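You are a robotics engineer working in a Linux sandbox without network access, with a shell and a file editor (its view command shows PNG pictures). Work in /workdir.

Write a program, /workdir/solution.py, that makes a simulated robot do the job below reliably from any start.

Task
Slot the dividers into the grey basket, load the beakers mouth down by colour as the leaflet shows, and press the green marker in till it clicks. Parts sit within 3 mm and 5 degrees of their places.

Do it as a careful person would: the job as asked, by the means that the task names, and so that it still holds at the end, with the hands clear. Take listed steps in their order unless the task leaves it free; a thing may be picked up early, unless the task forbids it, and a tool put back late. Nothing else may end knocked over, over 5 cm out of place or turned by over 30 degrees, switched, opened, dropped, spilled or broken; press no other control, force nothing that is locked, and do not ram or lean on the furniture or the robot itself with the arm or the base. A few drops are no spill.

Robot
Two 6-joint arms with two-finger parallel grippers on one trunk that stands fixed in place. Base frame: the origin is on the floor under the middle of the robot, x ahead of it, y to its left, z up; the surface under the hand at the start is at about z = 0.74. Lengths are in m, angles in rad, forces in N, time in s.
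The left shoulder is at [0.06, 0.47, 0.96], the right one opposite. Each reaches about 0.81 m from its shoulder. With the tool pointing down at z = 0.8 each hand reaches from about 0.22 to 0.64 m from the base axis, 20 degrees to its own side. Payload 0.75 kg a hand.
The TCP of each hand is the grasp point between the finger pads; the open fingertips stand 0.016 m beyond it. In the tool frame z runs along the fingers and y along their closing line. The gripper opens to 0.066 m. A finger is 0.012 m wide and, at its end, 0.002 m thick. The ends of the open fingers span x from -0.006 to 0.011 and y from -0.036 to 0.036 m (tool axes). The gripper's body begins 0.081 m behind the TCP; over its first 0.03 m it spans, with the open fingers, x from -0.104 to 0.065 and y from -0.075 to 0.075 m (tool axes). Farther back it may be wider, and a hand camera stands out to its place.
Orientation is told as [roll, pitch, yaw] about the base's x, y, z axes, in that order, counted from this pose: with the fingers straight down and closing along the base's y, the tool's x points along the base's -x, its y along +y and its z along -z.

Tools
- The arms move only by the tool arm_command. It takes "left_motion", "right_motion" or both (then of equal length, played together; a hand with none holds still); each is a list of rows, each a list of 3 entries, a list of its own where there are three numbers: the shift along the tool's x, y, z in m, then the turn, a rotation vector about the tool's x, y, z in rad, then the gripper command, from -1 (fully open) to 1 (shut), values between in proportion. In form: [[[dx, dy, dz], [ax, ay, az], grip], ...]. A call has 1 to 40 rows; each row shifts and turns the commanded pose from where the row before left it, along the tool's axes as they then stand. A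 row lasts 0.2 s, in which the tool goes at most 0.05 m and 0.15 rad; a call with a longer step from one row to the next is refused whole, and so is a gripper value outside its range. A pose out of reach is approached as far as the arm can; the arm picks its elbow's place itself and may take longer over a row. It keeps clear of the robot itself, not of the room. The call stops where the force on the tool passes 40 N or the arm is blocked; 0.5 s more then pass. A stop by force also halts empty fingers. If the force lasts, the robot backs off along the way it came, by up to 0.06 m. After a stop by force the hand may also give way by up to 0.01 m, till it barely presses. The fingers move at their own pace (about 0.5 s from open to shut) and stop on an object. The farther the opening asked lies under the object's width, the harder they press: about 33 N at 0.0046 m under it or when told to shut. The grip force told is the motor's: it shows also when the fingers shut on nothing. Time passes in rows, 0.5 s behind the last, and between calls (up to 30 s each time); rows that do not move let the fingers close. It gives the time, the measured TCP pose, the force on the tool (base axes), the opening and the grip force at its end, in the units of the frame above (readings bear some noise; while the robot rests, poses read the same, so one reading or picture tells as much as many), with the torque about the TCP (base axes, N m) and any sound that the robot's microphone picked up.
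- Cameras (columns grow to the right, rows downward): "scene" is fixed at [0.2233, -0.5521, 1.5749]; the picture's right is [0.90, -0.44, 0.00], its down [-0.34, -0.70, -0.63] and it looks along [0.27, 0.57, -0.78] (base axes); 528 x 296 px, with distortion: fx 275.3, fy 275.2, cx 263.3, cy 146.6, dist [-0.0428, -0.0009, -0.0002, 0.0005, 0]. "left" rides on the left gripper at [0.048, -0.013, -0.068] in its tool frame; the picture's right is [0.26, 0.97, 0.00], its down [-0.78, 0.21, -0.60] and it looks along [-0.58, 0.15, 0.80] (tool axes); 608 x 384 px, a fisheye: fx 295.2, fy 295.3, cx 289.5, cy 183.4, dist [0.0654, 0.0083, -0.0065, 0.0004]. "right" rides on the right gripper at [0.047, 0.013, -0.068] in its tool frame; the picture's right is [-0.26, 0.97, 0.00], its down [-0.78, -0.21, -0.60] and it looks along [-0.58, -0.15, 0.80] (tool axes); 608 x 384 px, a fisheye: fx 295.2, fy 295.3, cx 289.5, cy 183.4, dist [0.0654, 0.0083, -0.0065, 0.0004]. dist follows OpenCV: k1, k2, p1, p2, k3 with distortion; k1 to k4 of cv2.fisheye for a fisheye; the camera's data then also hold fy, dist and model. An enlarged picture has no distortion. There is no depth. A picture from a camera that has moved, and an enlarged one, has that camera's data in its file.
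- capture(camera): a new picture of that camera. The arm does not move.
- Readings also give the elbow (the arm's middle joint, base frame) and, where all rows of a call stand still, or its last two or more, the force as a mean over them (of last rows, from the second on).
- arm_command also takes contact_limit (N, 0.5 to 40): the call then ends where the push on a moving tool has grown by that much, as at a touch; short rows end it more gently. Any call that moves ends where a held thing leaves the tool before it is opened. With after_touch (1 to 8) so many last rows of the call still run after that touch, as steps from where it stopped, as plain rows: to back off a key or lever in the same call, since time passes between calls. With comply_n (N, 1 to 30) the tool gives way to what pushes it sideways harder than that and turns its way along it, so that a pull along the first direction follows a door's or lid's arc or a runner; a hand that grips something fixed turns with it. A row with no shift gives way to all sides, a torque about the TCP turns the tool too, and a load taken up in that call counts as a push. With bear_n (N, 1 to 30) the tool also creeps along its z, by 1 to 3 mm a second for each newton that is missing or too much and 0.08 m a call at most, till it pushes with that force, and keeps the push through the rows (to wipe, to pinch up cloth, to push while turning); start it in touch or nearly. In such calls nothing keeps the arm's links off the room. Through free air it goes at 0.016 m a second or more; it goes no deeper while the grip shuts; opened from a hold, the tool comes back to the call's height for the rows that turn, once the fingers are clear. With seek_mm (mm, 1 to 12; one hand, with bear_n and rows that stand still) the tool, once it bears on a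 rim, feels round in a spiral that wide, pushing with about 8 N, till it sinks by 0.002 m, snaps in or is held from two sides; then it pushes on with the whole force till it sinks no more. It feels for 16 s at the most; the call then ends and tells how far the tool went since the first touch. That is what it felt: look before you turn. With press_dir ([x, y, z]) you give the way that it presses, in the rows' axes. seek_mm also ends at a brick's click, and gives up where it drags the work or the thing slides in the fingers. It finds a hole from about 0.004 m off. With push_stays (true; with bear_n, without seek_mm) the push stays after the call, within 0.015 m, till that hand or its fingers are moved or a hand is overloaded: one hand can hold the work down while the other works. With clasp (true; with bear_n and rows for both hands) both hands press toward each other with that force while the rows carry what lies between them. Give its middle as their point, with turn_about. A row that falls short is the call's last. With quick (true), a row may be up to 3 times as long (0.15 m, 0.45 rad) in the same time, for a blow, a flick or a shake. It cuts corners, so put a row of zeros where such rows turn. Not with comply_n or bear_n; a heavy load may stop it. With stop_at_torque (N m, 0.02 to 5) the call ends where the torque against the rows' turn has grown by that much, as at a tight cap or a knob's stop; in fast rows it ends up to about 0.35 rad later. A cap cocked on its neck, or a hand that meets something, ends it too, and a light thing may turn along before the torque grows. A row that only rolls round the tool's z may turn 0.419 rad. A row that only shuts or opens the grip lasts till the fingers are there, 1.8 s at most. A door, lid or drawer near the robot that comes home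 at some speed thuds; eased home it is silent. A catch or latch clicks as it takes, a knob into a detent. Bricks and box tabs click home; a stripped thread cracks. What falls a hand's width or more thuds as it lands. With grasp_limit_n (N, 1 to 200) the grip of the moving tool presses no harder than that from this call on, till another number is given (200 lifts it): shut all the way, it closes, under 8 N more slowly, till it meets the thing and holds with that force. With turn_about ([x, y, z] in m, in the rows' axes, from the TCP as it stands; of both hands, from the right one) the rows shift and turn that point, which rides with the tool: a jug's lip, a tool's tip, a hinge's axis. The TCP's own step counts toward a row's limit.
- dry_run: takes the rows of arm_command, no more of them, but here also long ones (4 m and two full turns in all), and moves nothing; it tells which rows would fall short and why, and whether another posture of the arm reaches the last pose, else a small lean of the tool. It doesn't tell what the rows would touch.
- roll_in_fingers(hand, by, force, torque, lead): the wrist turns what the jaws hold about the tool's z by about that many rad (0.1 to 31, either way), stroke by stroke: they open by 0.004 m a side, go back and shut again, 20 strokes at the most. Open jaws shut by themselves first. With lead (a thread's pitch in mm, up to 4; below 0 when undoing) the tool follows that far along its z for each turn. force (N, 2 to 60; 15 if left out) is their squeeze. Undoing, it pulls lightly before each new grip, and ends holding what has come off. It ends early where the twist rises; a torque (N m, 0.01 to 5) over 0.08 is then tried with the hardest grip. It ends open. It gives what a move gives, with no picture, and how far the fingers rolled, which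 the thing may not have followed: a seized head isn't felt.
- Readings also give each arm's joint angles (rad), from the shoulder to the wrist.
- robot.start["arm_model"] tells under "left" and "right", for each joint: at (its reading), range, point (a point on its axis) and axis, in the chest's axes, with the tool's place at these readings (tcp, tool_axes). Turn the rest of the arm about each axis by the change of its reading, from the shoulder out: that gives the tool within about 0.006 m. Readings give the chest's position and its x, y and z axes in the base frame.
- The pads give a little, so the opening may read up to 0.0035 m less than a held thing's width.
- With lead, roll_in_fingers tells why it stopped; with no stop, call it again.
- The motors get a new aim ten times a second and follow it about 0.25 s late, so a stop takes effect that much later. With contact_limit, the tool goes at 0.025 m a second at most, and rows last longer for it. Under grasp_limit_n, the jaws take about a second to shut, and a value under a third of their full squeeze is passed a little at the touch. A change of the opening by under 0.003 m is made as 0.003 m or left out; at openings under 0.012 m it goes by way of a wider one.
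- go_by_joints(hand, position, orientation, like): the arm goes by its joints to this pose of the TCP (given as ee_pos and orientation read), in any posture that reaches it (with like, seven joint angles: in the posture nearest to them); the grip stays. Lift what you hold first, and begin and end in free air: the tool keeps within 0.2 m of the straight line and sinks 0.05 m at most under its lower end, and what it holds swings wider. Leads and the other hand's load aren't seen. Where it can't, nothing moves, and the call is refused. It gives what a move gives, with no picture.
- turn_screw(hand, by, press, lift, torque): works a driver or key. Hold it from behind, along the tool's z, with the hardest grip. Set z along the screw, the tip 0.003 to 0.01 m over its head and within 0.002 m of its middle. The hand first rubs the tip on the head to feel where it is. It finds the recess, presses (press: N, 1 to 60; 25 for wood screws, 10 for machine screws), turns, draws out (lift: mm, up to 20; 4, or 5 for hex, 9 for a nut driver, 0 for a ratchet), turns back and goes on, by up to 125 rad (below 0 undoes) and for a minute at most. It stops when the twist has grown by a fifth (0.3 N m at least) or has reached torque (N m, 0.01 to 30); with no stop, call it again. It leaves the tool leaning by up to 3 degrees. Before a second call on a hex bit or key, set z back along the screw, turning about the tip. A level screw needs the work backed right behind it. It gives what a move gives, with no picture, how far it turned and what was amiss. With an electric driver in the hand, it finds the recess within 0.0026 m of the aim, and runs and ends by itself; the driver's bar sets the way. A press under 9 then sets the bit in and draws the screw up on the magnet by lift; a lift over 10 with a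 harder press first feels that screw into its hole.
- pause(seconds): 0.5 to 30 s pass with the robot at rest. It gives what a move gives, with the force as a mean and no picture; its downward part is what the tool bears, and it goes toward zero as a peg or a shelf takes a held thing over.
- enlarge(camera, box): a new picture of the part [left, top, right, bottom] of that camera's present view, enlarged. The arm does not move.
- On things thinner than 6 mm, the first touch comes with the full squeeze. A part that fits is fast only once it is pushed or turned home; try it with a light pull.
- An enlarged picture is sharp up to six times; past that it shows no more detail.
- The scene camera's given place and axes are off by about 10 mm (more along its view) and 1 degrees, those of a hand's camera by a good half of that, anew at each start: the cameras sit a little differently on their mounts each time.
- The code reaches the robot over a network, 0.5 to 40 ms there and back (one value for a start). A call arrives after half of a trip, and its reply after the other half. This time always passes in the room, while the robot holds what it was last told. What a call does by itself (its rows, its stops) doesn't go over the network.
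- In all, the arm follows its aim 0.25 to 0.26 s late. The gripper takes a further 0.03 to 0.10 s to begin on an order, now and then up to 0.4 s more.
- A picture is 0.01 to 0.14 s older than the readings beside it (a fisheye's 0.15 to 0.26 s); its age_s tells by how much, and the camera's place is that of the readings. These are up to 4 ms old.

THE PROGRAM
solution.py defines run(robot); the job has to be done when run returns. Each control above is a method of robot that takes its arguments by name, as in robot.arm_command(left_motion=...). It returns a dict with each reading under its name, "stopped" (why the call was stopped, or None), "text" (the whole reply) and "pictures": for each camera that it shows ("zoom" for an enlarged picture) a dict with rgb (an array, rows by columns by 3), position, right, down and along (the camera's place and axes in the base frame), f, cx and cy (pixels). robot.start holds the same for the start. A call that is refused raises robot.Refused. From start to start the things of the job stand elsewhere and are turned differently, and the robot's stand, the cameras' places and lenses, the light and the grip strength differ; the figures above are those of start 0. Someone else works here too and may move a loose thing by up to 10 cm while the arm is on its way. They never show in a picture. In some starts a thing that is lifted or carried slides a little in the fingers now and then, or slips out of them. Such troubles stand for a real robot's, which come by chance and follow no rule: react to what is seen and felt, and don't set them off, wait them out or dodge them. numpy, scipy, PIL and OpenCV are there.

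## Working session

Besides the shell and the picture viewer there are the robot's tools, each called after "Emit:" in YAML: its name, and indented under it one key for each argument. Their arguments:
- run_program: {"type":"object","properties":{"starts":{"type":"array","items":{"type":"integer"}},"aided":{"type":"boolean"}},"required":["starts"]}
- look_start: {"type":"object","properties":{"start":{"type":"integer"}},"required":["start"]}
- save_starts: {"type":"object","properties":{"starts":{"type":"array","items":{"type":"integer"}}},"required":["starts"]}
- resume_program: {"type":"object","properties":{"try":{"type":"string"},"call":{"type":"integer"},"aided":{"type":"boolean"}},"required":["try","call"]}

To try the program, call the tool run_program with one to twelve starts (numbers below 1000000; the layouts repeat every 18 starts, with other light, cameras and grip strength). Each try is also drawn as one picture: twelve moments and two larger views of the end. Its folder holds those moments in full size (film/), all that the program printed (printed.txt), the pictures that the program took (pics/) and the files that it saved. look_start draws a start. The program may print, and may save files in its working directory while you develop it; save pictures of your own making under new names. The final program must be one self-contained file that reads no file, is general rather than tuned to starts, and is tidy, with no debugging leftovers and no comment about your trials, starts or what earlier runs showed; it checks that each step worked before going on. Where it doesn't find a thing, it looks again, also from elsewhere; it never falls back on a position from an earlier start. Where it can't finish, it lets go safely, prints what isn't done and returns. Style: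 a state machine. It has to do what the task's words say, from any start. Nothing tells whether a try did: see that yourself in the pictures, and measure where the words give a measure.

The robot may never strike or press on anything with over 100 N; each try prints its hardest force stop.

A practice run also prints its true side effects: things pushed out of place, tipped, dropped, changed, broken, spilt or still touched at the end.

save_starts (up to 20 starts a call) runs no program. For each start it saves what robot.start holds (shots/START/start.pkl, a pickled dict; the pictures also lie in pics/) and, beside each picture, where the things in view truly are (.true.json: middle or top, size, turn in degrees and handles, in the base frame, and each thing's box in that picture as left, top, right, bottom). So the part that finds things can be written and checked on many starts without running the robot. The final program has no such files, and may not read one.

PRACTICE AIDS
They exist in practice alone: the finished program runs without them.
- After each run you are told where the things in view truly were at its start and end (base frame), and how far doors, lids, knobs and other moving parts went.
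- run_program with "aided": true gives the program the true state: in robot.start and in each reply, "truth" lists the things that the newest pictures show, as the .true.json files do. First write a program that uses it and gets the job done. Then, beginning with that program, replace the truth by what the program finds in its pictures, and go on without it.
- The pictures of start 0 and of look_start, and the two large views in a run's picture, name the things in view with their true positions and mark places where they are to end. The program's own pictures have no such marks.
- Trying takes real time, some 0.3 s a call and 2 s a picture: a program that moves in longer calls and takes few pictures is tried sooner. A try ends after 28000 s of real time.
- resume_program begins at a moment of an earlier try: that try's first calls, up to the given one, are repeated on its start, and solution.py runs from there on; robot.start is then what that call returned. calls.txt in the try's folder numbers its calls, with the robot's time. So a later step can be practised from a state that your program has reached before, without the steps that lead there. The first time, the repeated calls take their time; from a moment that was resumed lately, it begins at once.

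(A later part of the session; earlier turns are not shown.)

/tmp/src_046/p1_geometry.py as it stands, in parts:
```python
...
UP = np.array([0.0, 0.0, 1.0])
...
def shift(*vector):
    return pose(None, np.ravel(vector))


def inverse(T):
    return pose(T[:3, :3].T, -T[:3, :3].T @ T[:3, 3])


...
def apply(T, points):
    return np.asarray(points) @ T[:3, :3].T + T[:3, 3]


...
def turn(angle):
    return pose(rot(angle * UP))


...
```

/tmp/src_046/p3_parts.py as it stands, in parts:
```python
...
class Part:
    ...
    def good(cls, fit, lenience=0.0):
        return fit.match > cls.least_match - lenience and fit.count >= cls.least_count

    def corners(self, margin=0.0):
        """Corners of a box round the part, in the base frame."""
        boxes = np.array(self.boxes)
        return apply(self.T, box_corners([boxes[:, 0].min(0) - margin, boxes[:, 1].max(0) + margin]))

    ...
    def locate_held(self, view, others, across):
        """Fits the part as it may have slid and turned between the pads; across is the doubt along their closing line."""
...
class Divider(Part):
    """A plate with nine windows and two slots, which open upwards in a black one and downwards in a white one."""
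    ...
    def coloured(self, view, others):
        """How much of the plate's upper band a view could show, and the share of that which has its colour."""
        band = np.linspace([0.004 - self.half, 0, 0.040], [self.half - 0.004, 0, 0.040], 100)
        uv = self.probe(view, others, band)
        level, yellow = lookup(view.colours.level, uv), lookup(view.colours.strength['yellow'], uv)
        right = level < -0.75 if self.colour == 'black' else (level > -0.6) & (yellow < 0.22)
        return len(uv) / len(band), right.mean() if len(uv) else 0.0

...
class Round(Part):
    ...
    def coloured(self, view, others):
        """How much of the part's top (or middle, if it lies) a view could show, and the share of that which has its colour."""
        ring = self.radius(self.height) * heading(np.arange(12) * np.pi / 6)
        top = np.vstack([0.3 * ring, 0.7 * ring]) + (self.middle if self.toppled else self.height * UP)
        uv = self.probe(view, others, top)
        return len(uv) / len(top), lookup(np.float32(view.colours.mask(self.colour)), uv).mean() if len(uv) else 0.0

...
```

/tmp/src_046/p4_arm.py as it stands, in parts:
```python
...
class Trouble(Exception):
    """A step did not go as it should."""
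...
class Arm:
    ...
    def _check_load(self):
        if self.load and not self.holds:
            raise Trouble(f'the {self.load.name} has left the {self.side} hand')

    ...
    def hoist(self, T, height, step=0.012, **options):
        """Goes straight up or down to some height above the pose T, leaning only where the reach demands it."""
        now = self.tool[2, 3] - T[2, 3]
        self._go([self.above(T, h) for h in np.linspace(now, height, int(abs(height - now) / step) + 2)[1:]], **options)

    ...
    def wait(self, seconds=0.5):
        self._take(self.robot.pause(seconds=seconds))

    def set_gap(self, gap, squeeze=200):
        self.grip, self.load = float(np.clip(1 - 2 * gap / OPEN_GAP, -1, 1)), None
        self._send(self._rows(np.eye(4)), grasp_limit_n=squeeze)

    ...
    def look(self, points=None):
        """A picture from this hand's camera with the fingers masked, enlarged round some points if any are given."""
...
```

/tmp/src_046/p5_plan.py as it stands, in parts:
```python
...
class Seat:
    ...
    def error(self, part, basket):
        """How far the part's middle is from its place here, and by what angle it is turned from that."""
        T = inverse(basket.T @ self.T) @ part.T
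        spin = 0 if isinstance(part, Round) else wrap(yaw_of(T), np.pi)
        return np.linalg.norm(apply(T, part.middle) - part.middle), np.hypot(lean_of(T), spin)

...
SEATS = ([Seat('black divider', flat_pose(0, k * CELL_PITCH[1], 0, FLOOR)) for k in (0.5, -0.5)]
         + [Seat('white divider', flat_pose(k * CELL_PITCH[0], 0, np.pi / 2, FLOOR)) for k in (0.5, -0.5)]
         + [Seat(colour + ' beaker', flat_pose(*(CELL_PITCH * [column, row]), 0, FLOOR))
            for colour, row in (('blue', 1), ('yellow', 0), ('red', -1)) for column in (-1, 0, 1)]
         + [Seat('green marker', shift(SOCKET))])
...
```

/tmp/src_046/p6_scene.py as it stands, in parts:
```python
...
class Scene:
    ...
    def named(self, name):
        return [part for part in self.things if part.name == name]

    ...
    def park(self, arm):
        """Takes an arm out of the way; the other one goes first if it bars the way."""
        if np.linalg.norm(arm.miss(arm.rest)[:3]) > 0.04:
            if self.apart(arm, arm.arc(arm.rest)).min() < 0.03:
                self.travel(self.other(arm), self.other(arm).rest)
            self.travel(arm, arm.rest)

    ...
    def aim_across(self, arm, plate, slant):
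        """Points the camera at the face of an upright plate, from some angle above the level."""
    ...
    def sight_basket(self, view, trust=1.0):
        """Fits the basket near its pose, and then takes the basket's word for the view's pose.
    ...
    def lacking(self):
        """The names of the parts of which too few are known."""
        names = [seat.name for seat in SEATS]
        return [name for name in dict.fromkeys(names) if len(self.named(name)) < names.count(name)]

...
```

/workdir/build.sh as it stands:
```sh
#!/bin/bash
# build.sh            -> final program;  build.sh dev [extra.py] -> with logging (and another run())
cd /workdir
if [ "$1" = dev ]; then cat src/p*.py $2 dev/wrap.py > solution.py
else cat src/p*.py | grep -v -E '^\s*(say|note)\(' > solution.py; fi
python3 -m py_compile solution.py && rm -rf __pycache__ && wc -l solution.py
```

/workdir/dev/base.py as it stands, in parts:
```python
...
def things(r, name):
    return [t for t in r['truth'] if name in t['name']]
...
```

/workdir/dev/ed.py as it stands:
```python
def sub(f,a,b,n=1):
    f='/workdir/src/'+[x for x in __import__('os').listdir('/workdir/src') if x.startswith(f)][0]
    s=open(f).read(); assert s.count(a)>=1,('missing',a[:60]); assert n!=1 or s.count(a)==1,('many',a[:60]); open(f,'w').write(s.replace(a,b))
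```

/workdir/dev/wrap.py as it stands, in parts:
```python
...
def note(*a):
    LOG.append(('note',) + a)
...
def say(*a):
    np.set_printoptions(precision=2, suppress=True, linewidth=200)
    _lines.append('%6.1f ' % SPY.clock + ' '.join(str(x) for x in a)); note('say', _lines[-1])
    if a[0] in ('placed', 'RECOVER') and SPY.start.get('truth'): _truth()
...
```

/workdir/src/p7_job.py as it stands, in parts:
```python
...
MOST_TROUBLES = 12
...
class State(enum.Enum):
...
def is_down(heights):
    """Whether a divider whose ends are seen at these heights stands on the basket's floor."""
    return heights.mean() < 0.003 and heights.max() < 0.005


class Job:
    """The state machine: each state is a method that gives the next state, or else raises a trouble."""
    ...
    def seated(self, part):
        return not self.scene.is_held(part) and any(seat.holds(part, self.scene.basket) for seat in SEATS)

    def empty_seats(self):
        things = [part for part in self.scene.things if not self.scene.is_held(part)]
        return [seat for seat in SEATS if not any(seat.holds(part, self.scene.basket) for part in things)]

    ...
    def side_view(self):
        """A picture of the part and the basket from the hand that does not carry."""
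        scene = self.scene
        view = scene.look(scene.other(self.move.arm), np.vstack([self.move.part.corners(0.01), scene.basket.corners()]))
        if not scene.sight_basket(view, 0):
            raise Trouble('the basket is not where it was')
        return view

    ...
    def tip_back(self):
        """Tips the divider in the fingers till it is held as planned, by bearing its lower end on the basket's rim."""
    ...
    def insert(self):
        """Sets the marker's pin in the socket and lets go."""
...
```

```bash
cd /workdir && cat src/p5*; sed -n 1,40p src/p1*; grep -n '^def \|^class \|^[A-Z_]* = ' src/p1* src/p2* | cut -c1-170
```

```text
# ----------------------------------------------------------------------------------------------
# Planning
# ----------------------------------------------------------------------------------------------

# A finger's cross-sections in the tool's frame: z, its span along x and how far it stands out from the pad.
FINGER_SECTIONS = ((0.016, -0.004, 0.008, 0.0025), (0.002, -0.007, 0.011, 0.008), (-0.012, -0.011, 0.015, 0.014),
                   (-0.025, -0.016, 0.023, 0.019), (-0.037, -0.020, 0.027, 0.024), (-0.06, -0.026, 0.022, 0.03))
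HAND_BODY = np.array([(x, y, z) for x, z in ((0.055, -0.063), (0.065, -0.077)) for y in np.linspace(-0.04, 0.04, 5)]
                     + [(x, y, -0.081) for x in (-0.033, 0, 0.033) for y in np.linspace(-0.075, 0.075, 7)]
                     + [(x, y, -0.097) for x in (-0.104, -0.07) for y in (-0.028, 0, 0.028)])
WRIST = np.vstack([0.048 * heading(np.arange(8) * np.pi / 4) + z * UP for z in (-0.125, -0.16, -0.195)])
TALLEST = TABLE + FLOOR + BEAKER_PROFILE[-1][1]
BODY_FRONT = 0.165
RELAY_COST = 3.0
SLANT_GRASPS = ((0.072, np.arange(20) * 0.1), (0.05, np.arange(7, 22) * 0.1), (0.03, np.arange(12, 32, 2) * 0.1))
BASKET_LEEWAY = (0.042, 0.42)
RUN_UP = 0.015

# Where the basket may be dragged: how far from where it stood, which way, and by what angle it is turned.
BASKET_SHIFTS = np.array([(length, way, angle) for length in (0, 0.022, BASKET_LEEWAY[0], 0.07, 0.1, 0.14)
                          for way in np.arange(16 if length else 1) * np.pi / 8
                          for angle in np.arange(-4, 5) * BASKET_LEEWAY[1] / 4])


class Seat:
    """The place of one part, in the basket's frame."""

    def __init__(self, name, T):
        self.name, self.T = name, T

    def error(self, part, basket):
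        """How far the part's middle is from its place here, and by what angle it is turned from that."""
        T = inverse(basket.T @ self.T) @ part.T
        spin = 0 if isinstance(part, Round) else wrap(yaw_of(T), np.pi)
        return np.linalg.norm(apply(T, part.middle) - part.middle), np.hypot(lean_of(T), spin)

    def holds(self, part, basket):
        """Whether a part sits here. The margin for errors of measuring shrinks as it is set anew, and once the marker is in."""
        margin = 0.0001 if basket.marked else max(0.0011 - 0.0002 * part.settings, 0.0001)
        tolerance = 0.003 - margin, 0.06
        return part.name == self.name and not part.unfinished and all(np.less(self.error(part, basket), tolerance))


SEATS = ([Seat('black divider', flat_pose(0, k * CELL_PITCH[1], 0, FLOOR)) for k in (0.5, -0.5)]
         + [Seat('white divider', flat_pose(k * CELL_PITCH[0], 0, np.pi / 2, FLOOR)) for k in (0.5, -0.5)]
         + [Seat(colour + ' beaker', flat_pose(*(CELL_PITCH * [column, row]), 0, FLOOR))
            for colour, row in (('blue', 1), ('yellow', 0), ('red', -1)) for column in (-1, 0, 1)]
         + [Seat('green marker', shift(SOCKET))])


class Move:
    """One carry: the tool's pose in the part's frame, and the part's poses where it is taken and where it goes.

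    It ends in a seat or on the table, and is final if the part is to stay there.
    """

    def __init__(self, arm, part, grasp, start, end, seat=None, final=False):
        self.arm, self.part, self.grasp, self.start, self.end = arm, part, grasp, start, end
        self.seat, self.final, self.opening, self.width = seat, final, part.opening, part.width
        if isinstance(part, Round):
            self.width = 2 * part.radius(apply(grasp, PINCH)[2])


def hand_points(gap):
    fingers = [(x, side * (gap / 2 + y), z) for z, back, front, thick in FINGER_SECTIONS
               for x in np.linspace(back, front, 3) for y in (thick / 6, thick / 2, thick) for side in (-1, 1)]
    return np.vstack([fingers, HAND_BODY, WRIST])


def hand_room(poses, gap, obstacles):
    """How far the hand stays from the table, the robot's body and the obstacles at each of some poses."""
    points = apply_each(poses, hand_points(gap))
    room = np.minimum(points[..., 2] - TABLE, points[..., 0] - BODY_FRONT)
    for part in obstacles:
        corners = part.corners(0.025)
        near = np.all((points > corners.min(0)) & (points < corners.max(0)), -1)
        room[near] = np.minimum(room[near], part.clearance(points[near]))
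    return room.min(1)


def shortfall(value, wanted):
    return np.maximum(1 - value / wanted, 0) ** 2


def stance_costs(arm, poses, gap, obstacles, spare=0.0):
    """How awkward it is to work at each of an array of tool poses: more so after mishaps there, infinitely if impossible."""
    slack = np.minimum(arm.chain.slack(poses) - spare, arm.chain.slack(shift(0, 0, 0.055) @ poses))
    roll, bend, spin = arm.chain.posture(poses)
    tilt = np.arccos(np.clip(-poses[..., 2, 2], -1, 1))
    possible, room = (slack >= 0) & (tilt < 1.02), np.zeros(slack.shape)
    room[possible] = hand_room(poses[possible], gap, obstacles)
    cost = ((tilt / 0.5) ** 2 + 0.1 * spin ** 2 + 0.5 * roll ** 2 + shortfall(bend, 0.8)
            + 0.8 * shortfall(slack, 0.025) + 1.5 * shortfall(slack, 0.008) + 3 * shortfall(room, 0.012))
    for mishap in arm.mishaps:
        cost += np.linalg.norm((poses - mishap) / [1, 1, 1, 0.1], axis=(-2, -1)) < 0.3
    return np.where(room > 0.0025, cost, np.inf)


class Stances:
    """The best way for an arm to hold a part at a pose, for each of some grasps."""

    def __init__(self, arm, part, T, obstacles, grasps=None, spare=0.0):
        self.arm, self.part = arm, part
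        self.grasps = np.array([tool_pose(part.pinch, 0, tilt) for tilt in part.tilts] if grasps is None else grasps)
        turned = np.array([T @ turn(angle) for angle in part.turns])
        costs = stance_costs(arm, turned @ self.grasps[:, None], part.opening, [p for p in obstacles if p is not part], spare)
        self.cost, self.poses = costs.min(1), turned[costs.argmin(1)]

    def cost_to(self, end):
        return np.min(self.cost + end.cost)

    def move_to(self, end, seat, final):
        k = np.argmin(self.cost + end.cost)
        return Move(self.arm, self.part, self.grasps[k], self.poses[k], end.poses[k], seat, final)


def needed_tilt(arm, points):
    """About how far the hand must be tilted to reach some points."""
    distance = np.linalg.norm((points - arm.chain.shoulder)[..., :2], axis=-1)
    return np.arcsin(np.clip((distance - 0.582) / WRIST_TO_TCP, 0, 1))


@functools.cache
def seat_grasps(seat):
    """Tool poses in the basket's frame that hold a divider in its seat, or the marker beside the loaded beakers."""
    kind = Divider if 'divider' in seat.name else Marker
    poses = np.array([seat.T @ turn(angle) @ tool_pose(kind.pinch, 0, tilt) for tilt in kind.tilts for angle in kind.turns])
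    basket = flat_pose(0.5, 0, 0)
    load = [Beaker('red', basket @ other.T) for other in SEATS if 'beaker' in other.name and kind is Marker]
    return poses[hand_room(basket @ poses, kind.opening, load + [Basket(basket)]) > 0.003]


def wall_grasps():
    """Tool poses in the basket's frame, and openings, that pinch the top of a wall or the boss."""
    x, y = BASKET_HALF - WALL / 2
    spots = ([(side * x, along, np.pi / 2, 0.024) for side in (-1, 1) for along in (-0.07, 0, 0.07)]
             + [(along, side * y, 0, 0.024) for side in (-1, 1) for along in (-0.075, 0.075)]
             + [(0, y, 0, 0.024), (0, SOCKET[1] - 0.002, np.pi / 2, 0.048)])
    return [(np.array([tool_pose(np.array([x, y, RIM - 0.008]), yaw + back, tilt)
                       for back in (0, np.pi) for tilt in np.arange(-2, 7) * 0.1]), gap) for x, y, yaw, gap in spots]


class Planner:
    """Chooses which hand takes which part where, and where the basket should stand for that."""

    def __init__(self, scene):
        self.scene = scene

    def stances(self, arm, part, T, grasps=None):
        spare = 0.006 if isinstance(part, Marker) else 0.0
        return Stances(arm, part, T, self.scene.parts, grasps, spare)

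    def takes(self, arm, part):
        """Ways to take a part where it is; a divider just out of reach is taken with a slight lean."""
        T = part.T
        stances = self.stances(arm, part, T)
        if isinstance(part, Divider) and stances.cost.min() > 3:
            side = np.sign(apply(inverse(T), arm.chain.shoulder)[1])
            for lean in np.arange(1, 10) * 0.03:
                leant = self.stances(arm, part, T @ about(part.pinch, pose(rot([-side * lean, 0, 0]))))
                better = leant.cost + 20 * lean < stances.cost
                stances.cost[better], stances.poses[better] = leant.cost[better] + 20 * lean, leant.poses[better]
        return stances

    def stops(self, beaker, count):
        """Places to stand a beaker for a while: empty cells and spots on the bare table. Pairs of pose and seat."""
        scene = self.scene
        cells = [(scene.basket.T @ seat.T, seat) for seat in SEATS if 'beaker' in seat.name]
        trodden = np.array(scene.trodden)[:, 1]
        grid = np.array([(x, y, TABLE + 0.01) for x in np.arange(0.24, 0.5, 0.02)
                         for y in np.arange(trodden.min(), trodden.max() + 0.01, 0.02)])
        room = np.min([other.clearance(grid) for other in scene.parts if other is not beaker], 0)
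        score = np.linalg.norm(grid[:, :2] - [0.33, 0], axis=1) + 0.3 * shortfall(room, 0.09)
        score[(room < 0.055) | (scene.inset(grid) < 0.05)] = np.inf
        spots = best_apart(np.array([flat_pose(x, y, 0) for x, y, _ in grid]), -score, count, 0.035)
        return [cell for cell in cells if not scene.occupant(cell[0], beaker)] + [(T, None) for T in spots]

    def next_move(self, parts, seats):
        """The first carry of the easiest way to bring parts to seats, with a stop on the way if need be."""
        scene, sample = self.scene, parts[0]
        takes = {(arm, part): self.takes(arm, part) for arm in scene.arms for part in parts}
        puts = {(arm, part, seat): self.stances(arm, part, scene.basket.T @ seat.T)
                for arm in scene.arms for part in parts for seat in seats}
        stops = [({arm: Stances(arm, sample, T, scene.parts) for arm in scene.arms}, cell)
                 for T, cell in (self.stops(None, 6) if isinstance(sample, Beaker) else [])]

        def best_way(part, seat):
            ways = [(takes[arm, part].cost_to(puts[arm, part, seat]), takes[arm, part], puts[arm, part, seat], seat, True)
                    for arm in scene.arms]
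            ways += [(RELAY_COST + takes[first, part].cost_to(stop[first]) + stop[second].cost_to(puts[second, part, seat]),
                      takes[first, part], stop[first], cell, False)
                     for stop, cell in stops for first, second in itertools.product(scene.arms, repeat=2) if cell is not seat]
            cost, take, *rest = min(ways, key=lambda way: way[0])
            return cost, take.move_to(*rest)

        def urgency(pair):
            part, seat = pair
            return part.settings > 0 and ways[pair][1].final, not ways[pair][1].final, self.depth(seat)

        ways = {(part, seat): best_way(part, seat) for part in parts for seat in seats}
        count = min(len(parts), len(seats))
        pairings = [list(zip(some, chosen)) for some in itertools.permutations(parts, count)
                    for chosen in itertools.combinations(seats, count)]
        pairs = min(pairings, key=lambda pairs: sum(min(ways[pair][0], 100) for pair in pairs))
        possible = [pair for pair in pairs if np.isfinite(ways[pair][0])
                    and not (isinstance(sample, Beaker) and scene.occupant(ways[pair][1].end, pair[0]))]
        return ways[max(possible, key=urgency)][1] if possible else None

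    def slant_stances(self, arm, beaker, T, without=()):
        """Ways to hold a beaker at a pose, at any angle to its axis, from which the open hand can rise past it."""
        grasps = [tool_pose(height * UP, 0, tilt) @ shift(0.004 * UP)
                  for height, tilts in SLANT_GRASPS for tilt in np.r_[tilts, -tilts]]
        passed = [Beaker(beaker.colour, shift(-depth * UP) @ T) for depth in (0, 0.015, 0.03, 0.045)]
        return Stances(arm, beaker, T, [part for part in self.scene.parts if part not in without] + passed, grasps)

    def righting_move(self, beaker):
        """The first carry of the easiest way to stand a fallen beaker up; it may have to be laid another way round first."""
        arms, spots = self.scene.arms, [T for T, cell in self.stops(beaker, 6) if not cell]
        stands = [self.slant_stances(arm, beaker, T) for arm in arms for T in spots]

        def cheapest(takes, puts):
            ways = [(take.cost_to(put), take, put) for take in takes for put in puts if take.arm is put.arm]
            return min(ways, key=lambda way: way[0], default=(np.inf, None, None))

        takes = [self.slant_stances(arm, beaker, beaker.T) for arm in arms]
        ways = [cheapest(takes, stands)]
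        for spot, angle in itertools.product(spots[:3], np.arange(12) * np.pi / 6) if ways[0][0] > 12 else ():
            laid = [self.slant_stances(arm, beaker, spot @ turn(angle) @ beaker.on_its_side) for arm in arms]
            cost, take, put = cheapest(takes, laid)
            ways.append((cost + RELAY_COST + cheapest(laid, stands)[0], take, put))
        cost, take, put = min(ways, key=lambda way: way[0])
        say('righting %.1f direct %.1f' % (cost, ways[0][0]))
        return take.move_to(put, None, False) if np.isfinite(cost) else None

    def take_cost(self, beaker, without=()):
        """How awkward it would be to take a fallen beaker if some parts were not there."""
        return min(self.slant_stances(arm, beaker, beaker.T, without).cost.min() for arm in self.scene.arms)

    def freeing_move(self, beaker):
        """A move that makes room for a hand round a fallen beaker: a neighbour is carried off, or the basket dragged away."""
        scene = self.scene
        near = [part for part in scene.things
                if isinstance(part, Beaker) and not part.toppled and beaker.clearance(part.place) < 0.13]
        if np.isinf(self.take_cost(beaker, near)):
            return None if scene.in_basket(beaker) else self.parting_move(beaker, near)
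        near.sort(key=lambda part: (self.take_cost(beaker, [part]) + 2 * scene.in_basket(part), beaker.clearance(part.place)))
        for part in near:
            spots = [T for T, cell in self.stops(part, 25) if not cell and beaker.clearance(T[:3, 3]) > 0.14]
            for T, arm in itertools.product(spots, scene.arms):
                take, put = self.stances(arm, part, part.T), self.stances(arm, part, T)
                if np.isfinite(take.cost_to(put)):
                    return take.move_to(put, None, False)
        return None

    def parting_move(self, beaker, neighbours):
        """A drag of the basket, within its leeway, after which only its neighbours could hem a fallen beaker in."""
        scene, start, rings = self.scene, self.scene.basket.T, apply(beaker.T, beaker.rings)
        goals, efforts = self.basket_goals()
        costs, room = np.full(len(goals), np.inf), scene.basket.clearance(rings).min()
        for k in np.flatnonzero(efforts < 1):
            if scene.basket.clearance(apply(start @ inverse(goals[k]), rings)).min() > room + 0.01 and self.clear_way(goals[k]):
                scene.shift_base(scene.basket, goals[k])
                costs[k] = self.take_cost(beaker, neighbours) + 10 * efforts[k]
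                scene.shift_base(scene.basket, start)
        return self.best_drag(goals, costs, np.inf)

    def press_move(self, marker):
        """The easiest stance that has the shut fingers' edge flat on the seated marker and little twist on the forearm."""
        seat, others = self.scene.basket.T @ SEATS[-1].T, [part for part in self.scene.parts if part is not marker]
        grasps = np.array([turn(yaw) @ shift(marker.height * UP) @ pose(rot([lean, 0, 0]) @ TOOL_DOWN)
                           @ shift(-FINGERTIP - [0, np.clip(0.04 * lean, -0.002, 0.002), 0])
                           for yaw in marker.turns for lean in np.arange(-12, 13) * 0.05])
        facing_away = 0.3 * grasps[:, 1, 0]
        costs = np.array([stance_costs(arm, seat @ grasps, 0, others, 0.006) + 6 * arm.chain.posture(seat @ grasps)[0] ** 2
                          + facing_away for arm in self.scene.arms])
        side, k = np.unravel_index(costs.argmin(), costs.shape)
        say('press', side, 'cost %.1f lean %.2f' % (costs.min(), lean_of(grasps[k] @ pose(TOOL_DOWN))), np.array(self.scene.arms[side].chain.posture(seat @ grasps[k])), self.scene.arms[side].chain.slack(seat @ grasps[k]), hand_room((seat @ grasps[k])[None], 0, others))
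        return Move(self.scene.arms[side], marker, grasps[k], seat, seat, SEATS[-1], True) if np.isfinite(costs.min()) else None

    def berth(self, arm, T, liked):
        """The pose T for the part in a hand, turned the way that suits the hand, or None if no way will do."""
        part, grasp = arm.load, inverse(arm.hold)
        obstacles = [other for other in self.scene.parts if other is not part]
        nearest = max((T @ turn(angle) for angle in part.turns), key=lambda turned: turned[:3, 0] @ liked[:3, 0])
        tool = nearest @ grasp
        if arm.chain.slack(tool) > -part.overreach and hand_room(tool[None], part.opening, obstacles)[0] > -0.002:
            return nearest
        stances = Stances(arm, part, T, obstacles, [grasp])
        return stances.poses[0] if np.isfinite(stances.cost[0]) else None

    def move_on(self, arm, seats):
        """Where the part that a hand holds can go: to one of the seats, or else to a stop. A divider may be tipped for it."""
        scene, part = self.scene, arm.load
        tips = np.arange(-8, 9) * 0.06 if isinstance(part, Divider) else np.zeros(1)
        grasps = [inverse(arm.hold) @ about(PINCH, pose(rot([0, tip, 0]))) for tip in tips]
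        places = [(scene.basket.T @ seat.T, seat, True) for seat in sorted(seats, key=self.depth, reverse=True)
                  if seat.name == part.name]
        if isinstance(part, Beaker):
            places = [place for place in places if not scene.occupant(place[0], part)]
            places += [(T, cell, False) for T, cell in self.stops(part, 25)]
        for T, *rest in places:
            stances = Stances(arm, part, T, scene.parts, grasps)
            k = np.argmin(stances.cost + 0.5 * (tips != 0) + np.abs(tips))
            if np.isfinite(stances.cost[k]):
                return Move(arm, part, stances.grasps[k], part.T, stances.poses[k], *rest)
        return None

    def depth(self, seat):
        """How far a seat lies from the nearer shoulder; the far ones are filled first."""
        return min(np.linalg.norm(apply(self.scene.basket.T, seat.T[:3, 3]) - arm.chain.shoulder) for arm in self.scene.arms)

    def strains(self, baskets, seats):
        """How hard the seats are to reach with the basket at each of some poses; above 1 it is better moved."""
        left, worst = self.scene.left.chain, np.zeros(len(baskets))
        for seat in seats:
            if 'beaker' in seat.name:
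                strain = np.min([needed_tilt(arm, (baskets @ seat.T)[:, :3, 3]) for arm in self.scene.arms], 0) / 0.55
            else:
                poses = baskets[:, None] @ seat_grasps(seat)
                slack = np.minimum(left.slack(poses) - 0.008, left.slack(shift(0, 0, 0.055) @ poses) - 0.002)
                tilt = np.arccos(np.clip(-poses[..., 2, 2], -1, 1))
                strain = np.where(slack > 0, tilt / 0.5 + 0.5 * shortfall(slack, 0.015), 3 - 5 * np.maximum(slack, -0.2)).min(1)
            worst = np.maximum(worst, strain)
        return worst

    def basket_move(self, seats, least):
        """A drag that brings the seats into easier reach, if their strain is above least and there is one."""
        now = self.strains(self.scene.basket.T[None], seats)[0]
        if now <= least:
            return None
        goals, efforts = self.basket_goals()
        return self.best_drag(goals, np.maximum(self.strains(goals, seats), 0.6) + efforts, now - 0.1)

    def basket_goals(self):
        """The poses to which the basket might be dragged, and how unwelcome each drag is."""
        home = self.scene.basket_home
        goals = np.array([shift(length * heading(way)) @ home @ turn(angle) for length, way, angle in BASKET_SHIFTS])
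        beyond, moves = BASKET_SHIFTS[:, 0] / BASKET_LEEWAY[0], inverse(self.scene.basket.T) @ goals
        lengths, angles = np.linalg.norm(moves[:, :2, 3], axis=1), np.abs(moves[:, 1, 0])
        efforts = 2 * lengths + 0.3 * angles + (beyond > 1.01) * (0.8 + 0.2 * beyond)
        return goals, np.where(lengths + 0.12 * angles < 0.008, np.inf, efforts)

    def best_drag(self, goals, costs, most):
        """The drag to the cheapest of some goals that can be had for less than the cost most, if there is one."""
        goals = goals[np.argsort(costs)[:np.sum(costs < most)]]
        return next(filter(None, map(self.drag_to, filter(self.clear_way, goals))), None)

    def basket_return(self):
        """A push with the open fingertips against a wall that brings the basket nearer to where it stood, if there is one."""
        scene, start, ways = self.scene, self.scene.basket.T, [(np.inf, None)]
        others = [part for part in scene.parts if part is not scene.basket]
        outside = [part for part in others if not scene.in_basket(part)]
        for arm, yaw in itertools.product(scene.arms, np.arange(4) * np.pi / 2):
            length = heading(yaw) @ apply(inverse(start), scene.basket_home[:3, 3]) - 0.008
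            goal, touch = start @ shift(length * heading(yaw)), (RIM - 0.014) * UP - heading(yaw) * [*(BASKET_HALF + 0.008), 0]
            if length > 0.005 and self.clear_way(goal):
                grasps = np.array([tool_pose(touch, yaw, tilt) for tilt in np.arange(3, 8) * 0.1])
                costs = (stance_costs(arm, start @ shift(-RUN_UP * heading(yaw)) @ grasps, OPEN_GAP, others, 0.005)
                         + stance_costs(arm, goal @ grasps, OPEN_GAP, outside, 0.005))
                ways.append((costs.min() - 100 * length, Move(arm, scene.basket, grasps[costs.argmin()], start, goal)))
        say('returns', np.array([way[0] for way in ways]))
        return min(ways, key=lambda way: way[0])[1]

    def clear_way(self, goal):
        """Whether the basket can slide to a pose without meeting anything, going farther back than it has been or overhanging."""
        scene, start = self.scene, self.scene.basket.T
        outline = Edges()
        outline.rectangle([0, 0, 0.01], [BASKET_HALF[0], 0, 0], [0, BASKET_HALF[1], 0], 0.02, UP)
        outline = np.vstack([outline.point, box_corners([[*-BASKET_HALF, 0.01], [*BASKET_HALF, 0.01]]), box_corners(BOSS)])
        points = np.array([apply(between(start, goal, share), outline) for share in np.linspace(0, 1, 5)])
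        inset, back = scene.inset(points).min(1), max(apply(T, outline)[:, 0].max() for T in (start, scene.basket_home))
        if points[..., 0].max() > back + 0.002 or inset.min() < min(0, inset[0] - 0.001):
            return False
        for part in scene.parts:
            if part is not scene.basket and not scene.in_basket(part):
                room = part.clearance(points).min(1) - (0.022 if isinstance(part, Marker) else 0)
                if room.min() < min(0.012, room[0] - 0.001):
                    return False
        return True

    def drag_to(self, goal):
        scene, best, lowest = self.scene, None, np.inf
        outside = [part for part in scene.parts if part is not scene.basket and not scene.in_basket(part)]
        inside = [part for part in scene.parts if scene.in_basket(part)]
        for arm, (grasps, gap) in itertools.product([arm for arm in scene.arms if not arm.holds], wall_grasps()):
            costs = (stance_costs(arm, scene.basket.T @ grasps, gap, outside + inside, 0.005)
                     + stance_costs(arm, goal @ grasps, gap, outside, 0.005))
            spins = [arm.chain.posture(T @ grasps)[2] for T in (scene.basket.T, goal)]
            costs[np.abs(spins[0] - spins[1]) > 2] = np.inf
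            if costs.min() < lowest:
                best, lowest = Move(arm, scene.basket, grasps[costs.argmin()], scene.basket.T, goal), costs.min()
                best.opening, best.width = gap, gap - 0.0175
        return best
"""Slots four dividers into the basket, loads nine beakers by colour and presses the marker home.

The joint readings are only roughly right, so every grasp and every insertion is aimed with the
camera of the hand that does it: models of the parts are fitted to the edges in its pictures.
"""
import collections
import enum
import functools
import itertools

import cv2
import numpy as np
from scipy.spatial.transform import Rotation

# ----------------------------------------------------------------------------------------------
# Dimensions (m)
# ----------------------------------------------------------------------------------------------

TABLE = 0.74

# Basket frame: origin on the table under the middle of the floor, the marker's boss towards -y.
BASKET_HALF = np.array([0.1175, 0.110])
WALL = 0.007
RIM = 0.052
FLOOR = 0.006
GRID_PITCH = np.array([0.015, 0.014])
GRID_HOLE = np.array([0.0098, 0.0089])
CELL_PITCH = np.array([0.075, 0.070])
BOSS = np.array([[-0.015, -0.136, 0.0], [0.015, -0.110, RIM]])
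SOCKET = np.array([0.0, -0.123, RIM])
SOCKET_RADIUS = 0.00475

# Divider frame: origin in the middle of the lower edge, x along it, z up.
DIVIDER_LENGTH = {'black': 0.219, 'white': 0.204}
DIVIDER_PITCH = {'black': 0.075, 'white': 0.070}
DIVIDER_HEIGHT = 0.044
DIVIDER_THICKNESS = 0.004
STAND_HALF = np.array([0.085, 0.100])
STAND_PITCH = 0.052
STAND_FLOOR = 0.006
src/p1_geometry.py:19:TABLE = 0.74
src/p1_geometry.py:22:BASKET_HALF = np.array([0.1175, 0.110])
src/p1_geometry.py:23:WALL = 0.007
src/p1_geometry.py:24:RIM = 0.052
src/p1_geometry.py:25:FLOOR = 0.006
src/p1_geometry.py:26:GRID_PITCH = np.array([0.015, 0.014])
src/p1_geometry.py:27:GRID_HOLE = np.array([0.0098, 0.0089])
src/p1_geometry.py:28:CELL_PITCH = np.array([0.075, 0.070])
src/p1_geometry.py:29:BOSS = np.array([[-0.015, -0.136, 0.0], [0.015, -0.110, RIM]])
src/p1_geometry.py:30:SOCKET = np.array([0.0, -0.123, RIM])
src/p1_geometry.py:31:SOCKET_RADIUS = 0.00475
src/p1_geometry.py:34:DIVIDER_LENGTH = {'black': 0.219, 'white': 0.204}
src/p1_geometry.py:35:DIVIDER_PITCH = {'black': 0.075, 'white': 0.070}
src/p1_geometry.py:36:DIVIDER_HEIGHT = 0.044
src/p1_geometry.py:37:DIVIDER_THICKNESS = 0.004
src/p1_geometry.py:38:STAND_HALF = np.array([0.085, 0.100])
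src/p1_geometry.py:39:STAND_PITCH = 0.052
src/p1_geometry.py:40:STAND_FLOOR = 0.006
src/p1_geometry.py:43:BEAKER_PROFILE = ((0.02845, 0.0), (0.0256, 0.056), (0.0238, 0.072), (0.02265, 0.0865), (0.0216, 0.088))
src/p1_geometry.py:44:CAP_PROFILE = ((0.011, 0.0), (0.011, 0.013), (0.009, 0.015))
src/p1_geometry.py:45:PIN_LENGTH = 0.010
src/p1_geometry.py:46:MARKER_STROKE = 0.006
src/p1_geometry.py:47:BLOCK_HEIGHT = 0.014
src/p1_geometry.py:50:PINCH = np.array([0.0015, 0.0, 0.011])
src/p1_geometry.py:51:FINGERTIP = np.array([0.002, 0.0, 0.0155])
src/p1_geometry.py:52:OPEN_GAP = 0.066
src/p1_geometry.py:54:UP = np.array([0.0, 0.0, 1.0])
src/p1_geometry.py:55:TOOL_DOWN = np.diag([-1.0, 1.0, -1.0])
src/p1_geometry.py:56:HALF_TURN = np.diag([-1.0, -1.0, 1.0, 1.0])
src/p1_geometry.py:63:def pose(rotation=None, position=(0, 0, 0)):
src/p1_geometry.py:71:def shift(*vector):
src/p1_geometry.py:75:def inverse(T):
src/p1_geometry.py:79:def rot(vector):
src/p1_geometry.py:83:def rotvec(R):
src/p1_geometry.py:87:def small_pose(x):
src/p1_geometry.py:94:def pose_vector(T):
src/p1_geometry.py:98:def flat_pose(x, y, yaw, z=TABLE):
src/p1_geometry.py:102:def yaw_of(T):
src/p1_geometry.py:106:def lean_of(T):
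src/p1_geometry.py:110:def apply(T, points):
src/p1_geometry.py:114:def apply_each(poses, points):
src/p1_geometry.py:119:def unit(v):
src/p1_geometry.py:123:def wrap(angle, period=2 * np.pi):
src/p1_geometry.py:127:def heading(angle):
src/p1_geometry.py:131:def turn(angle):
src/p1_geometry.py:135:def levelled(T, z=TABLE):
src/p1_geometry.py:139:def about(pivot, T):
src/p1_geometry.py:144:def between(a, b, share):
src/p1_geometry.py:149:def tool_pose(point, yaw, tilt):
src/p1_geometry.py:155:def box_corners(box):
src/p2_vision.py:5:def lookup(image, uv):
src/p2_vision.py:15:class View:
src/p2_vision.py:96:class Edges:
src/p2_vision.py:148:def edge_frames(view, edges, T):
src/p2_vision.py:158:def find_steps(image, uv, normal, signed, span, enough):
src/p2_vision.py:174:def pose_jacobian(view, points, normal, T):
src/p2_vision.py:181:class Fit:
src/p2_vision.py:188:def best_fit(fits):
src/p2_vision.py:192:def sureness(*sigma):
src/p2_vision.py:197:def fit_edges(view, shape, T, sigma, spans, image=None, faint=0.025, enough=0.2):
src/p2_vision.py:224:def search_edges(view, edges, T, moves, blur, image=None, enough=0.15):
src/p2_vision.py:241:def level_moves(reach, step, swing=0.0, swing_step=1.0):
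src/p2_vision.py:248:def best_apart(moves, scores, count, distance):
src/p2_vision.py:260:class Plan:
src/p2_vision.py:296:class Colours:
src/p2_vision.py:323:def brink_lengths(view, lines):
src/p2_vision.py:337:FINGER_LINES = (((0.01399, 0.01397, -0.01246), (0.00842, 0.00239, 0.01453)),
src/p2_vision.py:340:FINGER_HULLS = (((0.007, 0, 0.016), (0.007, 0.0025, 0.016), (-0.003, 0, 0.016), (0.015, 0.016, -0.016),
src/p2_vision.py:347:def finger_points(points, side, gap):
src/p2_vision.py:351:def block_fingers(view, mount, gap):
src/p2_vision.py:357:def finger_edges(gap):
src/p2_vision.py:366:def fit_mount(view, nominal, gap):
```

```bash
cd /workdir && cat dev/ed.py dev/wrap.py dev/x8.py dev/s.sh; sed -n 296,322p src/p2*
```

```text
def sub(f,a,b,n=1):
    f='/workdir/src/'+[x for x in __import__('os').listdir('/workdir/src') if x.startswith(f)][0]
    s=open(f).read(); assert s.count(a)>=1,('missing',a[:60]); assert n!=1 or s.count(a)==1,('many',a[:60]); open(f,'w').write(s.replace(a,b))


# ---- development only: log of everything ----
import pickle, traceback, time as _time, sys as _sys
LOG = []
def note(*a):
    LOG.append(('note',) + a)
_look = Arm.look
def _logged_look(self, box=None):
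    v = _look(self, box)
    LOG.append(('view', self.side, _sys._getframe(1).f_code.co_name + '/' + _sys._getframe(2).f_code.co_name, SPY.picture, dict(pose=v.pose.copy(), mount=self.mount.copy(), gap=self.gap, q=self.q.copy(), tool=self.tool, clock=self.reply['clock'], parts=[(p.name, p.T.copy()) for p in SCENE[0].parts], others=[(a.side, a.tool, a.gap) for a in SCENE[0].arms]), SPY.truth))
    return v
Arm.look = _logged_look
SCENE = []
_init = Scene.__init__
def _scene_init(self, robot):
    _init(self, robot); SCENE[:] = [self]
Scene.__init__ = _scene_init
class Spy:
    def __init__(s, robot):
        s.robot, s.start, s.Refused = robot, robot.start, robot.Refused
        s.truth = robot.start.get('truth'); s.picture = None; s.clock = 0; s.known = {}
    def __getattr__(s, name):
        f = getattr(s.robot, name)
        def call(**kw):
            if s.clock > 3300: raise KeyboardInterrupt('too long')
            r = f(**kw)
            if r.get('pictures'):
                s.picture = dict(list(r['pictures'].values())[0]); s.truth = r.get('truth')
                s.picture['rgb'] = cv2.imencode('.png', s.picture['rgb'])[1]
            else:
                s.clock = r.get('clock', s.clock)
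                LOG.append(('call', name, {k: (v if 'motion' not in k else len(v)) for k, v in kw.items()}, {k: v for k, v in r.items() if k not in ('pictures', 'truth')}))
                extra = [l for l in r['text'].split('\n') if l.split(':')[0].split('_')[0].split(' ')[0] not in ('clock', 'left', 'right', 'chest', 'stops') or 'short' in l]
                if extra or r.get('stopped'): say('  [%s %s]' % (list(kw)[0][:5], ' | '.join(extra)[:200]))
            return r
        return call
_lines = []
def say(*a):
    np.set_printoptions(precision=2, suppress=True, linewidth=200)
    _lines.append('%6.1f ' % SPY.clock + ' '.join(str(x) for x in a)); note('say', _lines[-1])
    if a[0] in ('placed', 'RECOVER') and SPY.start.get('truth'): _truth()
def _truth():
    t = SPY.robot.capture(camera='scene').get('truth') or []
    note('truth', t); return t
def _verdict():
    t = _truth(); old = [x for e in LOG[::-1] if e[0] == 'view' and e[5] for x in e[5]][:400]
    b = [x for x in t + old if 'basket' in x['name']][0]
    B = flat_pose(*b['centre'][:2], np.radians(b['yaw'])) @ shift(0, 0.013, 0); out = []
    for seat in SEATS:
        c, k = seat.name.split(); up = {'divider': 0.022, 'beaker': 0.044, 'marker': 0.0025}[k]
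        want = apply(B @ seat.T, up * UP); x = next((x for x in t + old if c in x['name'] and k in x['name'] and np.linalg.norm(x['centre'] - want) < 0.02), None)
        tilt = x and min(x['tilt'], 180 - x['tilt'])
        out.append('?' if x is None else '%.1f%s%s' % (1e3 * np.linalg.norm(x['centre'] - want), '/%d' % tilt if tilt > 1 else '', '' if any(x is y for y in t) else 'o'))
    say('TRUTH', ' '.join(out))
_run = run
def run(robot):
    global SPY
    SPY = Spy(robot); t0 = _time.time()
    try:
        _run(SPY)
    except BaseException:
        say(traceback.format_exc()); print(traceback.format_exc()[-600:])
    finally:
        if robot.start.get('truth'):
            SPY.clock = 0
            try: _verdict()
            except Exception: say(traceback.format_exc())
        say('wall %.0f' % (_time.time() - t0))
        LOG.append(('start', {k: v for k, v in robot.start.items() if k != 'pictures'}))
        pickle.dump(LOG, open('log.pkl', 'wb')); open('say.txt', 'w').write('\n'.join(_lines) + '\n')


# test harness: the first lift of each kind of part is stopped with the part caught again higher up
_hoist = Arm.hoist
_caught = set()
def _catching_hoist(self, T, height, step=0.012, **options):
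    part = self.load
    if not (part and _sys._getframe(1).f_code.co_name == 'pick' and part.name not in _caught):
        return _hoist(self, T, height, step, **options)
    _caught.add(part.name)
    up = 0.0135 if isinstance(part, Beaker) else 0.003
    self.set_gap(part.opening)
    _hoist(self, T, up, step)
    self.settle(self.above(T, up), height=0.001)
    self.set_gap(0, part.squeeze)
    self.load = part
    say('TROUBLE', 'test catch', self.gap)
    _hoist(self, T, 0.025, step, **options)
    raise Trouble('test: stopped')
Arm.hoist = _catching_hoist
#!/bin/bash
# s.sh run from to : compact say.txt between two times
awk -v a=${2:-0} -v b=${3:-99999} '$1+0>=a && $1+0<=b' /workdir/runs/$1/say.txt | grep -v -E "${4:-calibrate (left|right)|found }" | sed -E 's/ +/ /g; s/\[ /[/g; s/ \]/]/g' | cut -c1-130
class Colours:
    """A view's colours, taken against the table's so that light and colour cast drop out."""

    def __init__(self, view):
        rgb = view.log_rgb
        level = rgb.mean(2)
        plain = (np.ptp(rgb, axis=2) < 0.4) & (view.blocked == 0)
        plain &= level >= np.percentile(level[plain], 75) if plain.any() else True
        table = np.median(rgb[plain], 0) if plain.any() else np.full(3, 5.2)
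        self.level = level - table.mean()
        red, green, blue = np.moveaxis(rgb - table, 2, 0)
        self.strength = {'red': red - np.maximum(green, blue) - np.abs(green - blue),
                         'yellow': np.minimum(red, green + 0.2) - blue,
                         'blue': blue - red,
                         'green': green - np.maximum(red, blue)}
        self.vivid = np.ptp(rgb - table, axis=2)
        self.cold = blue - red
        light = cv2.GaussianBlur(np.float32(view.rgb / (np.exp(table) - 8)) ** 1.5, (0, 0), 0.7)
        red, green, blue = np.moveaxis(light, 2, 0)
        self.excess = {'red': red - green, 'yellow': green - blue, 'blue': blue - red, 'green': green - red}

    def mask(self, colour):
        """The pixels that have a colour, also where glare makes it pale."""
        strength = self.strength[colour] / {'red': 0.35, 'yellow': 0.8, 'blue': 0.55, 'green': 0.22}[colour]
        return (strength > 1) | ((strength > 0.3) & (self.excess[colour] > 0.36))
```

```bash
cd /workdir && grep -c 'into its grooves' runs/0{2[5-9],3?,4?}_*/printed.txt | grep -v ':0'; cat runs/0{3[6-9],4[0-6]}_*/printed.txt | grep -v -E 'TRUTH|not done' | sed -E 's/(blue|red|yellow|black|white) //; s/(left|right) (hand|arm)/\2/' | sort | uniq -c | sort -rn | head -30; grep -h ' seated ' runs/0{3[6-9],4[0-2]}_*/say.txt | awk '{print $3}' | sort -n | awk '{a[NR]=$1} END{print NR, a[1],a[2],a[3],a[int(NR*0.05)],a[int(NR/2)]}'
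```

```text
runs/033_start177/printed.txt:1
runs/046_start231/printed.txt:5
     31 pick: test: stopped
     28 set: the beaker has left the hand
     16 pick: the beaker has left the hand
     14 set: the beaker cannot be put down as it is held
     13 pick: the hand has missed the divider
      7 pick: the hand has missed the green marker
      5 slot: the divider does not go into its grooves
      4 set: a pose is out of the arm's reach
      4 recover: the basket is not to be seen
      3 pick: the hand has missed the beaker
      2 slot: the divider has left the hand
      2 pick: the hand has missed the basket
      2 pick: the hand cannot get round the beaker
      2 Traceback (most recent call last):
      2 
      1 slot: a pose is out of the arm's reach
      1 set: something stands where the beaker is to go
      1 recover: the beaker has left the hand
      1 press: the marker has not clicked
      1 pick: the hand cannot get round the basket
      1 pick: the arm was stopped on its way
      1 insert: the marker does not go into its socket
      1 insert: the green marker has left the hand
      1 ValueError: matmul: Input operand 0 does not have enough dimensions (has 0, gufunc core with signature (n?,k),(k,m?)->(n?,m?) requires 1)
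      1 During handling of the above exception, another exception occurred:
      1 <run_path>.Trouble: the beaker cannot be put down as it is held
      1   File "solution.py", line 2833, in run
      1   File "solution.py", line 2661, in set_down
      1   File "solution.py", line 2579, in come_to
      1   File "solution.py", line 2539, in goal
241 0.46 0.47 0.48 0.53 0.84
```

```bash
cd /workdir && python3 - <<'EOF'
import sys; sys.path.insert(0,'/workdir/dev')
from ed import sub
sub('p7', '''def is_down(heights):
    """Whether a divider whose ends are seen at these heights stands on the basket's floor."""
    return heights.mean() < 0.003 and heights.max() < 0.005


''', '')
sub('p6', '''class Scene:
''', '''def is_down(heights):
    """Whether a divider whose ends are seen at these heights stands on the basket's floor."""
    return heights.mean() < 0.003 and heights.max() < 0.005


class Scene:
''')
sub('p7', '''            view, seat = self.side_view(), scene.basket.T @ self.move.seat.T
            T, fit = part.locate_held(view, scene.parts, 0.0006)
            feet = apply(inverse(seat) @ T, part.feet)
            say('  seated %.2f %d' % (fit.match, fit.count), feet.ravel() * 1e3)
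            note('part', part.name, T, T, view.pose)
            if not part.good(fit):
                scene.things.remove(part)
            elif np.abs(feet[:, 1]).max() > 0.005 or not is_down(feet[:, 2]):
                part.T, part.unfinished = T, True
''', '''            if not scene.sight_in_grooves(self.side_view(), part):
                scene.things.remove(part)
''')
sub('p6', '''    def forget_stand(self):
''', '''    def sight_in_grooves(self, view, divider):
        """Fits a divider near the seat where it is thought to be, and tells whether it is there, if perhaps not quite down."""
        T, fit = divider.locate_held(view, self.parts, 0.0006)
        feet = apply(inverse(divider.T) @ T, divider.feet)
        note('part', divider.name, T, T, view.pose)
        if np.abs(feet[:, 1]).max() > 0.005 or not is_down(feet[:, 2]):
            divider.T, divider.unfinished = T, True
        say('  seated %.2f %d' % (fit.match, fit.count), feet.ravel() * 1e3, divider.colour, np.array(divider.coloured(view, self.parts)))
        return divider.good(fit)

    def search_grooves(self, aside):
        """Looks from the side whether a lacking divider stands in a pair of grooves that is thought to be empty."""
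        for seat in SEATS[:4]:
            if seat.name in self.lacking() and all(seat.error(part, self.basket)[0] > 0.03 for part in self.named(seat.name)):
                divider = Divider(seat.name.split()[0], self.basket.T @ seat.T)
                self.park(self.left)
                self.aim_across(self.right, divider.T @ shift(0.045 * UP) @ turn(aside), 0.6)
                view = self.look(self.right, self.basket.corners())
                if self.sight_basket(view, 0) and self.sight_in_grooves(view, divider):
                    self.things += [divider] * int(divider.coloured(view, self.parts)[1] > 0.75)

    def forget_stand(self):
''')
sub('p6', '''        if again:
            spots.append(near)
''', '''        if again:
            spots.append(near)
            self.search_grooves(0.3 * yaw)
''')
sub('p7', '''        if len(parts) < len(seats) and self.counts['scans'] < 4 and not holder:
            return State.SCAN
''', '''        if len(parts) < len(seats) and not holder:
            if self.counts['scans'] < MOST_SCANS:
                return State.SCAN
            if 'divider' in name:
                print(f'a {name} is not to be found and may lie in the way')
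                return State.FINISH
''')
sub('p7', "MOST_DRAGS = 6\n", "MOST_SCANS = 4\nMOST_JAMS = 2\nMOST_DRAGS = 6\n")
sub('p7', '''        if self.counts['troubles in a row'] >= MOST_TROUBLES:
''', '''        if self.counts['troubles in a row'] >= MOST_TROUBLES or self.counts['jams'] >= MOST_JAMS:
''')
sub('p7', '''        for _ in range(4):
            self.tip_back()
''', '''        for _ in range(3):
            self.tip_back()
''')
sub('p7', '''        raise Trouble('the divider does not go into its grooves')
''', '''        self.counts['jams'] += 1
        raise Trouble('the divider does not go into its grooves')
''')
EOF
cat > dev/x9.py <<'EOF'


# test harness: looks at every pair of grooves after each divider; one divider is let go on its way down
_check = Job.check
def _survey(self):
    scene = self.scene
    for seat in SEATS[:4]:
        there = [p for p in scene.named(seat.name) if seat.error(p, scene.basket)[0] < 0.01]
        if 'white' in seat.name and sum(self.seated(p) for p in scene.named('black divider')) < 2: continue
        keep = scene.things; scene.things = [p for p in keep if p not in there]
        for aside in (0, 0.3):
            d = Divider(seat.name.split()[0], scene.basket.T @ seat.T)
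            scene.park(scene.left); scene.aim_across(scene.right, d.T @ shift(0.045 * UP) @ turn(aside), 0.6)
            view = scene.look(scene.right, scene.basket.corners())
            if scene.sight_basket(view, 0):
                say('SURVEY', 'present' if there else 'absent'); scene.sight_in_grooves(view, d)
        scene.things = keep
def _check2(self):
    s = _check(self); _survey(self)
    return s if any('divider' in e.name for e in self.empty_seats()) else State.FINISH
Job.check = _check2
_watch = Job.watch
_n = [0, False]
def _watch2(self):
    h = _watch(self)
    k = int(abs(self.robot.start['left_ee_pos'][0]) * 1e4) % 4
    placed = sum(self.seated(p) for p in self.scene.things)
    if not _n[1] and placed == k and 0.01 < h.max() < 0.04:
        _n[1] = True; arm = self.move.arm; load = arm.load
        arm.set_gap(0.012); arm.wait(); arm.hoist(arm.tool, 0.04, 0.01); arm.set_gap(0); arm.load = load
        arm._check_load()
    return h
Job.watch = _watch2
_choose = Job.choose
def _choose2(self):
    return _choose(self) if any('divider' in e.name for e in self.empty_seats()) else State.FINISH
Job.choose = _choose2
_empty = Job.run
import builtins
def print(*a):
    if 'beaker is not' not in str(a) and 'marker is not' not in str(a): builtins.print(*a)
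EOF
./build.sh dev dev/x9.py
```

```text
3031 solution.py
```

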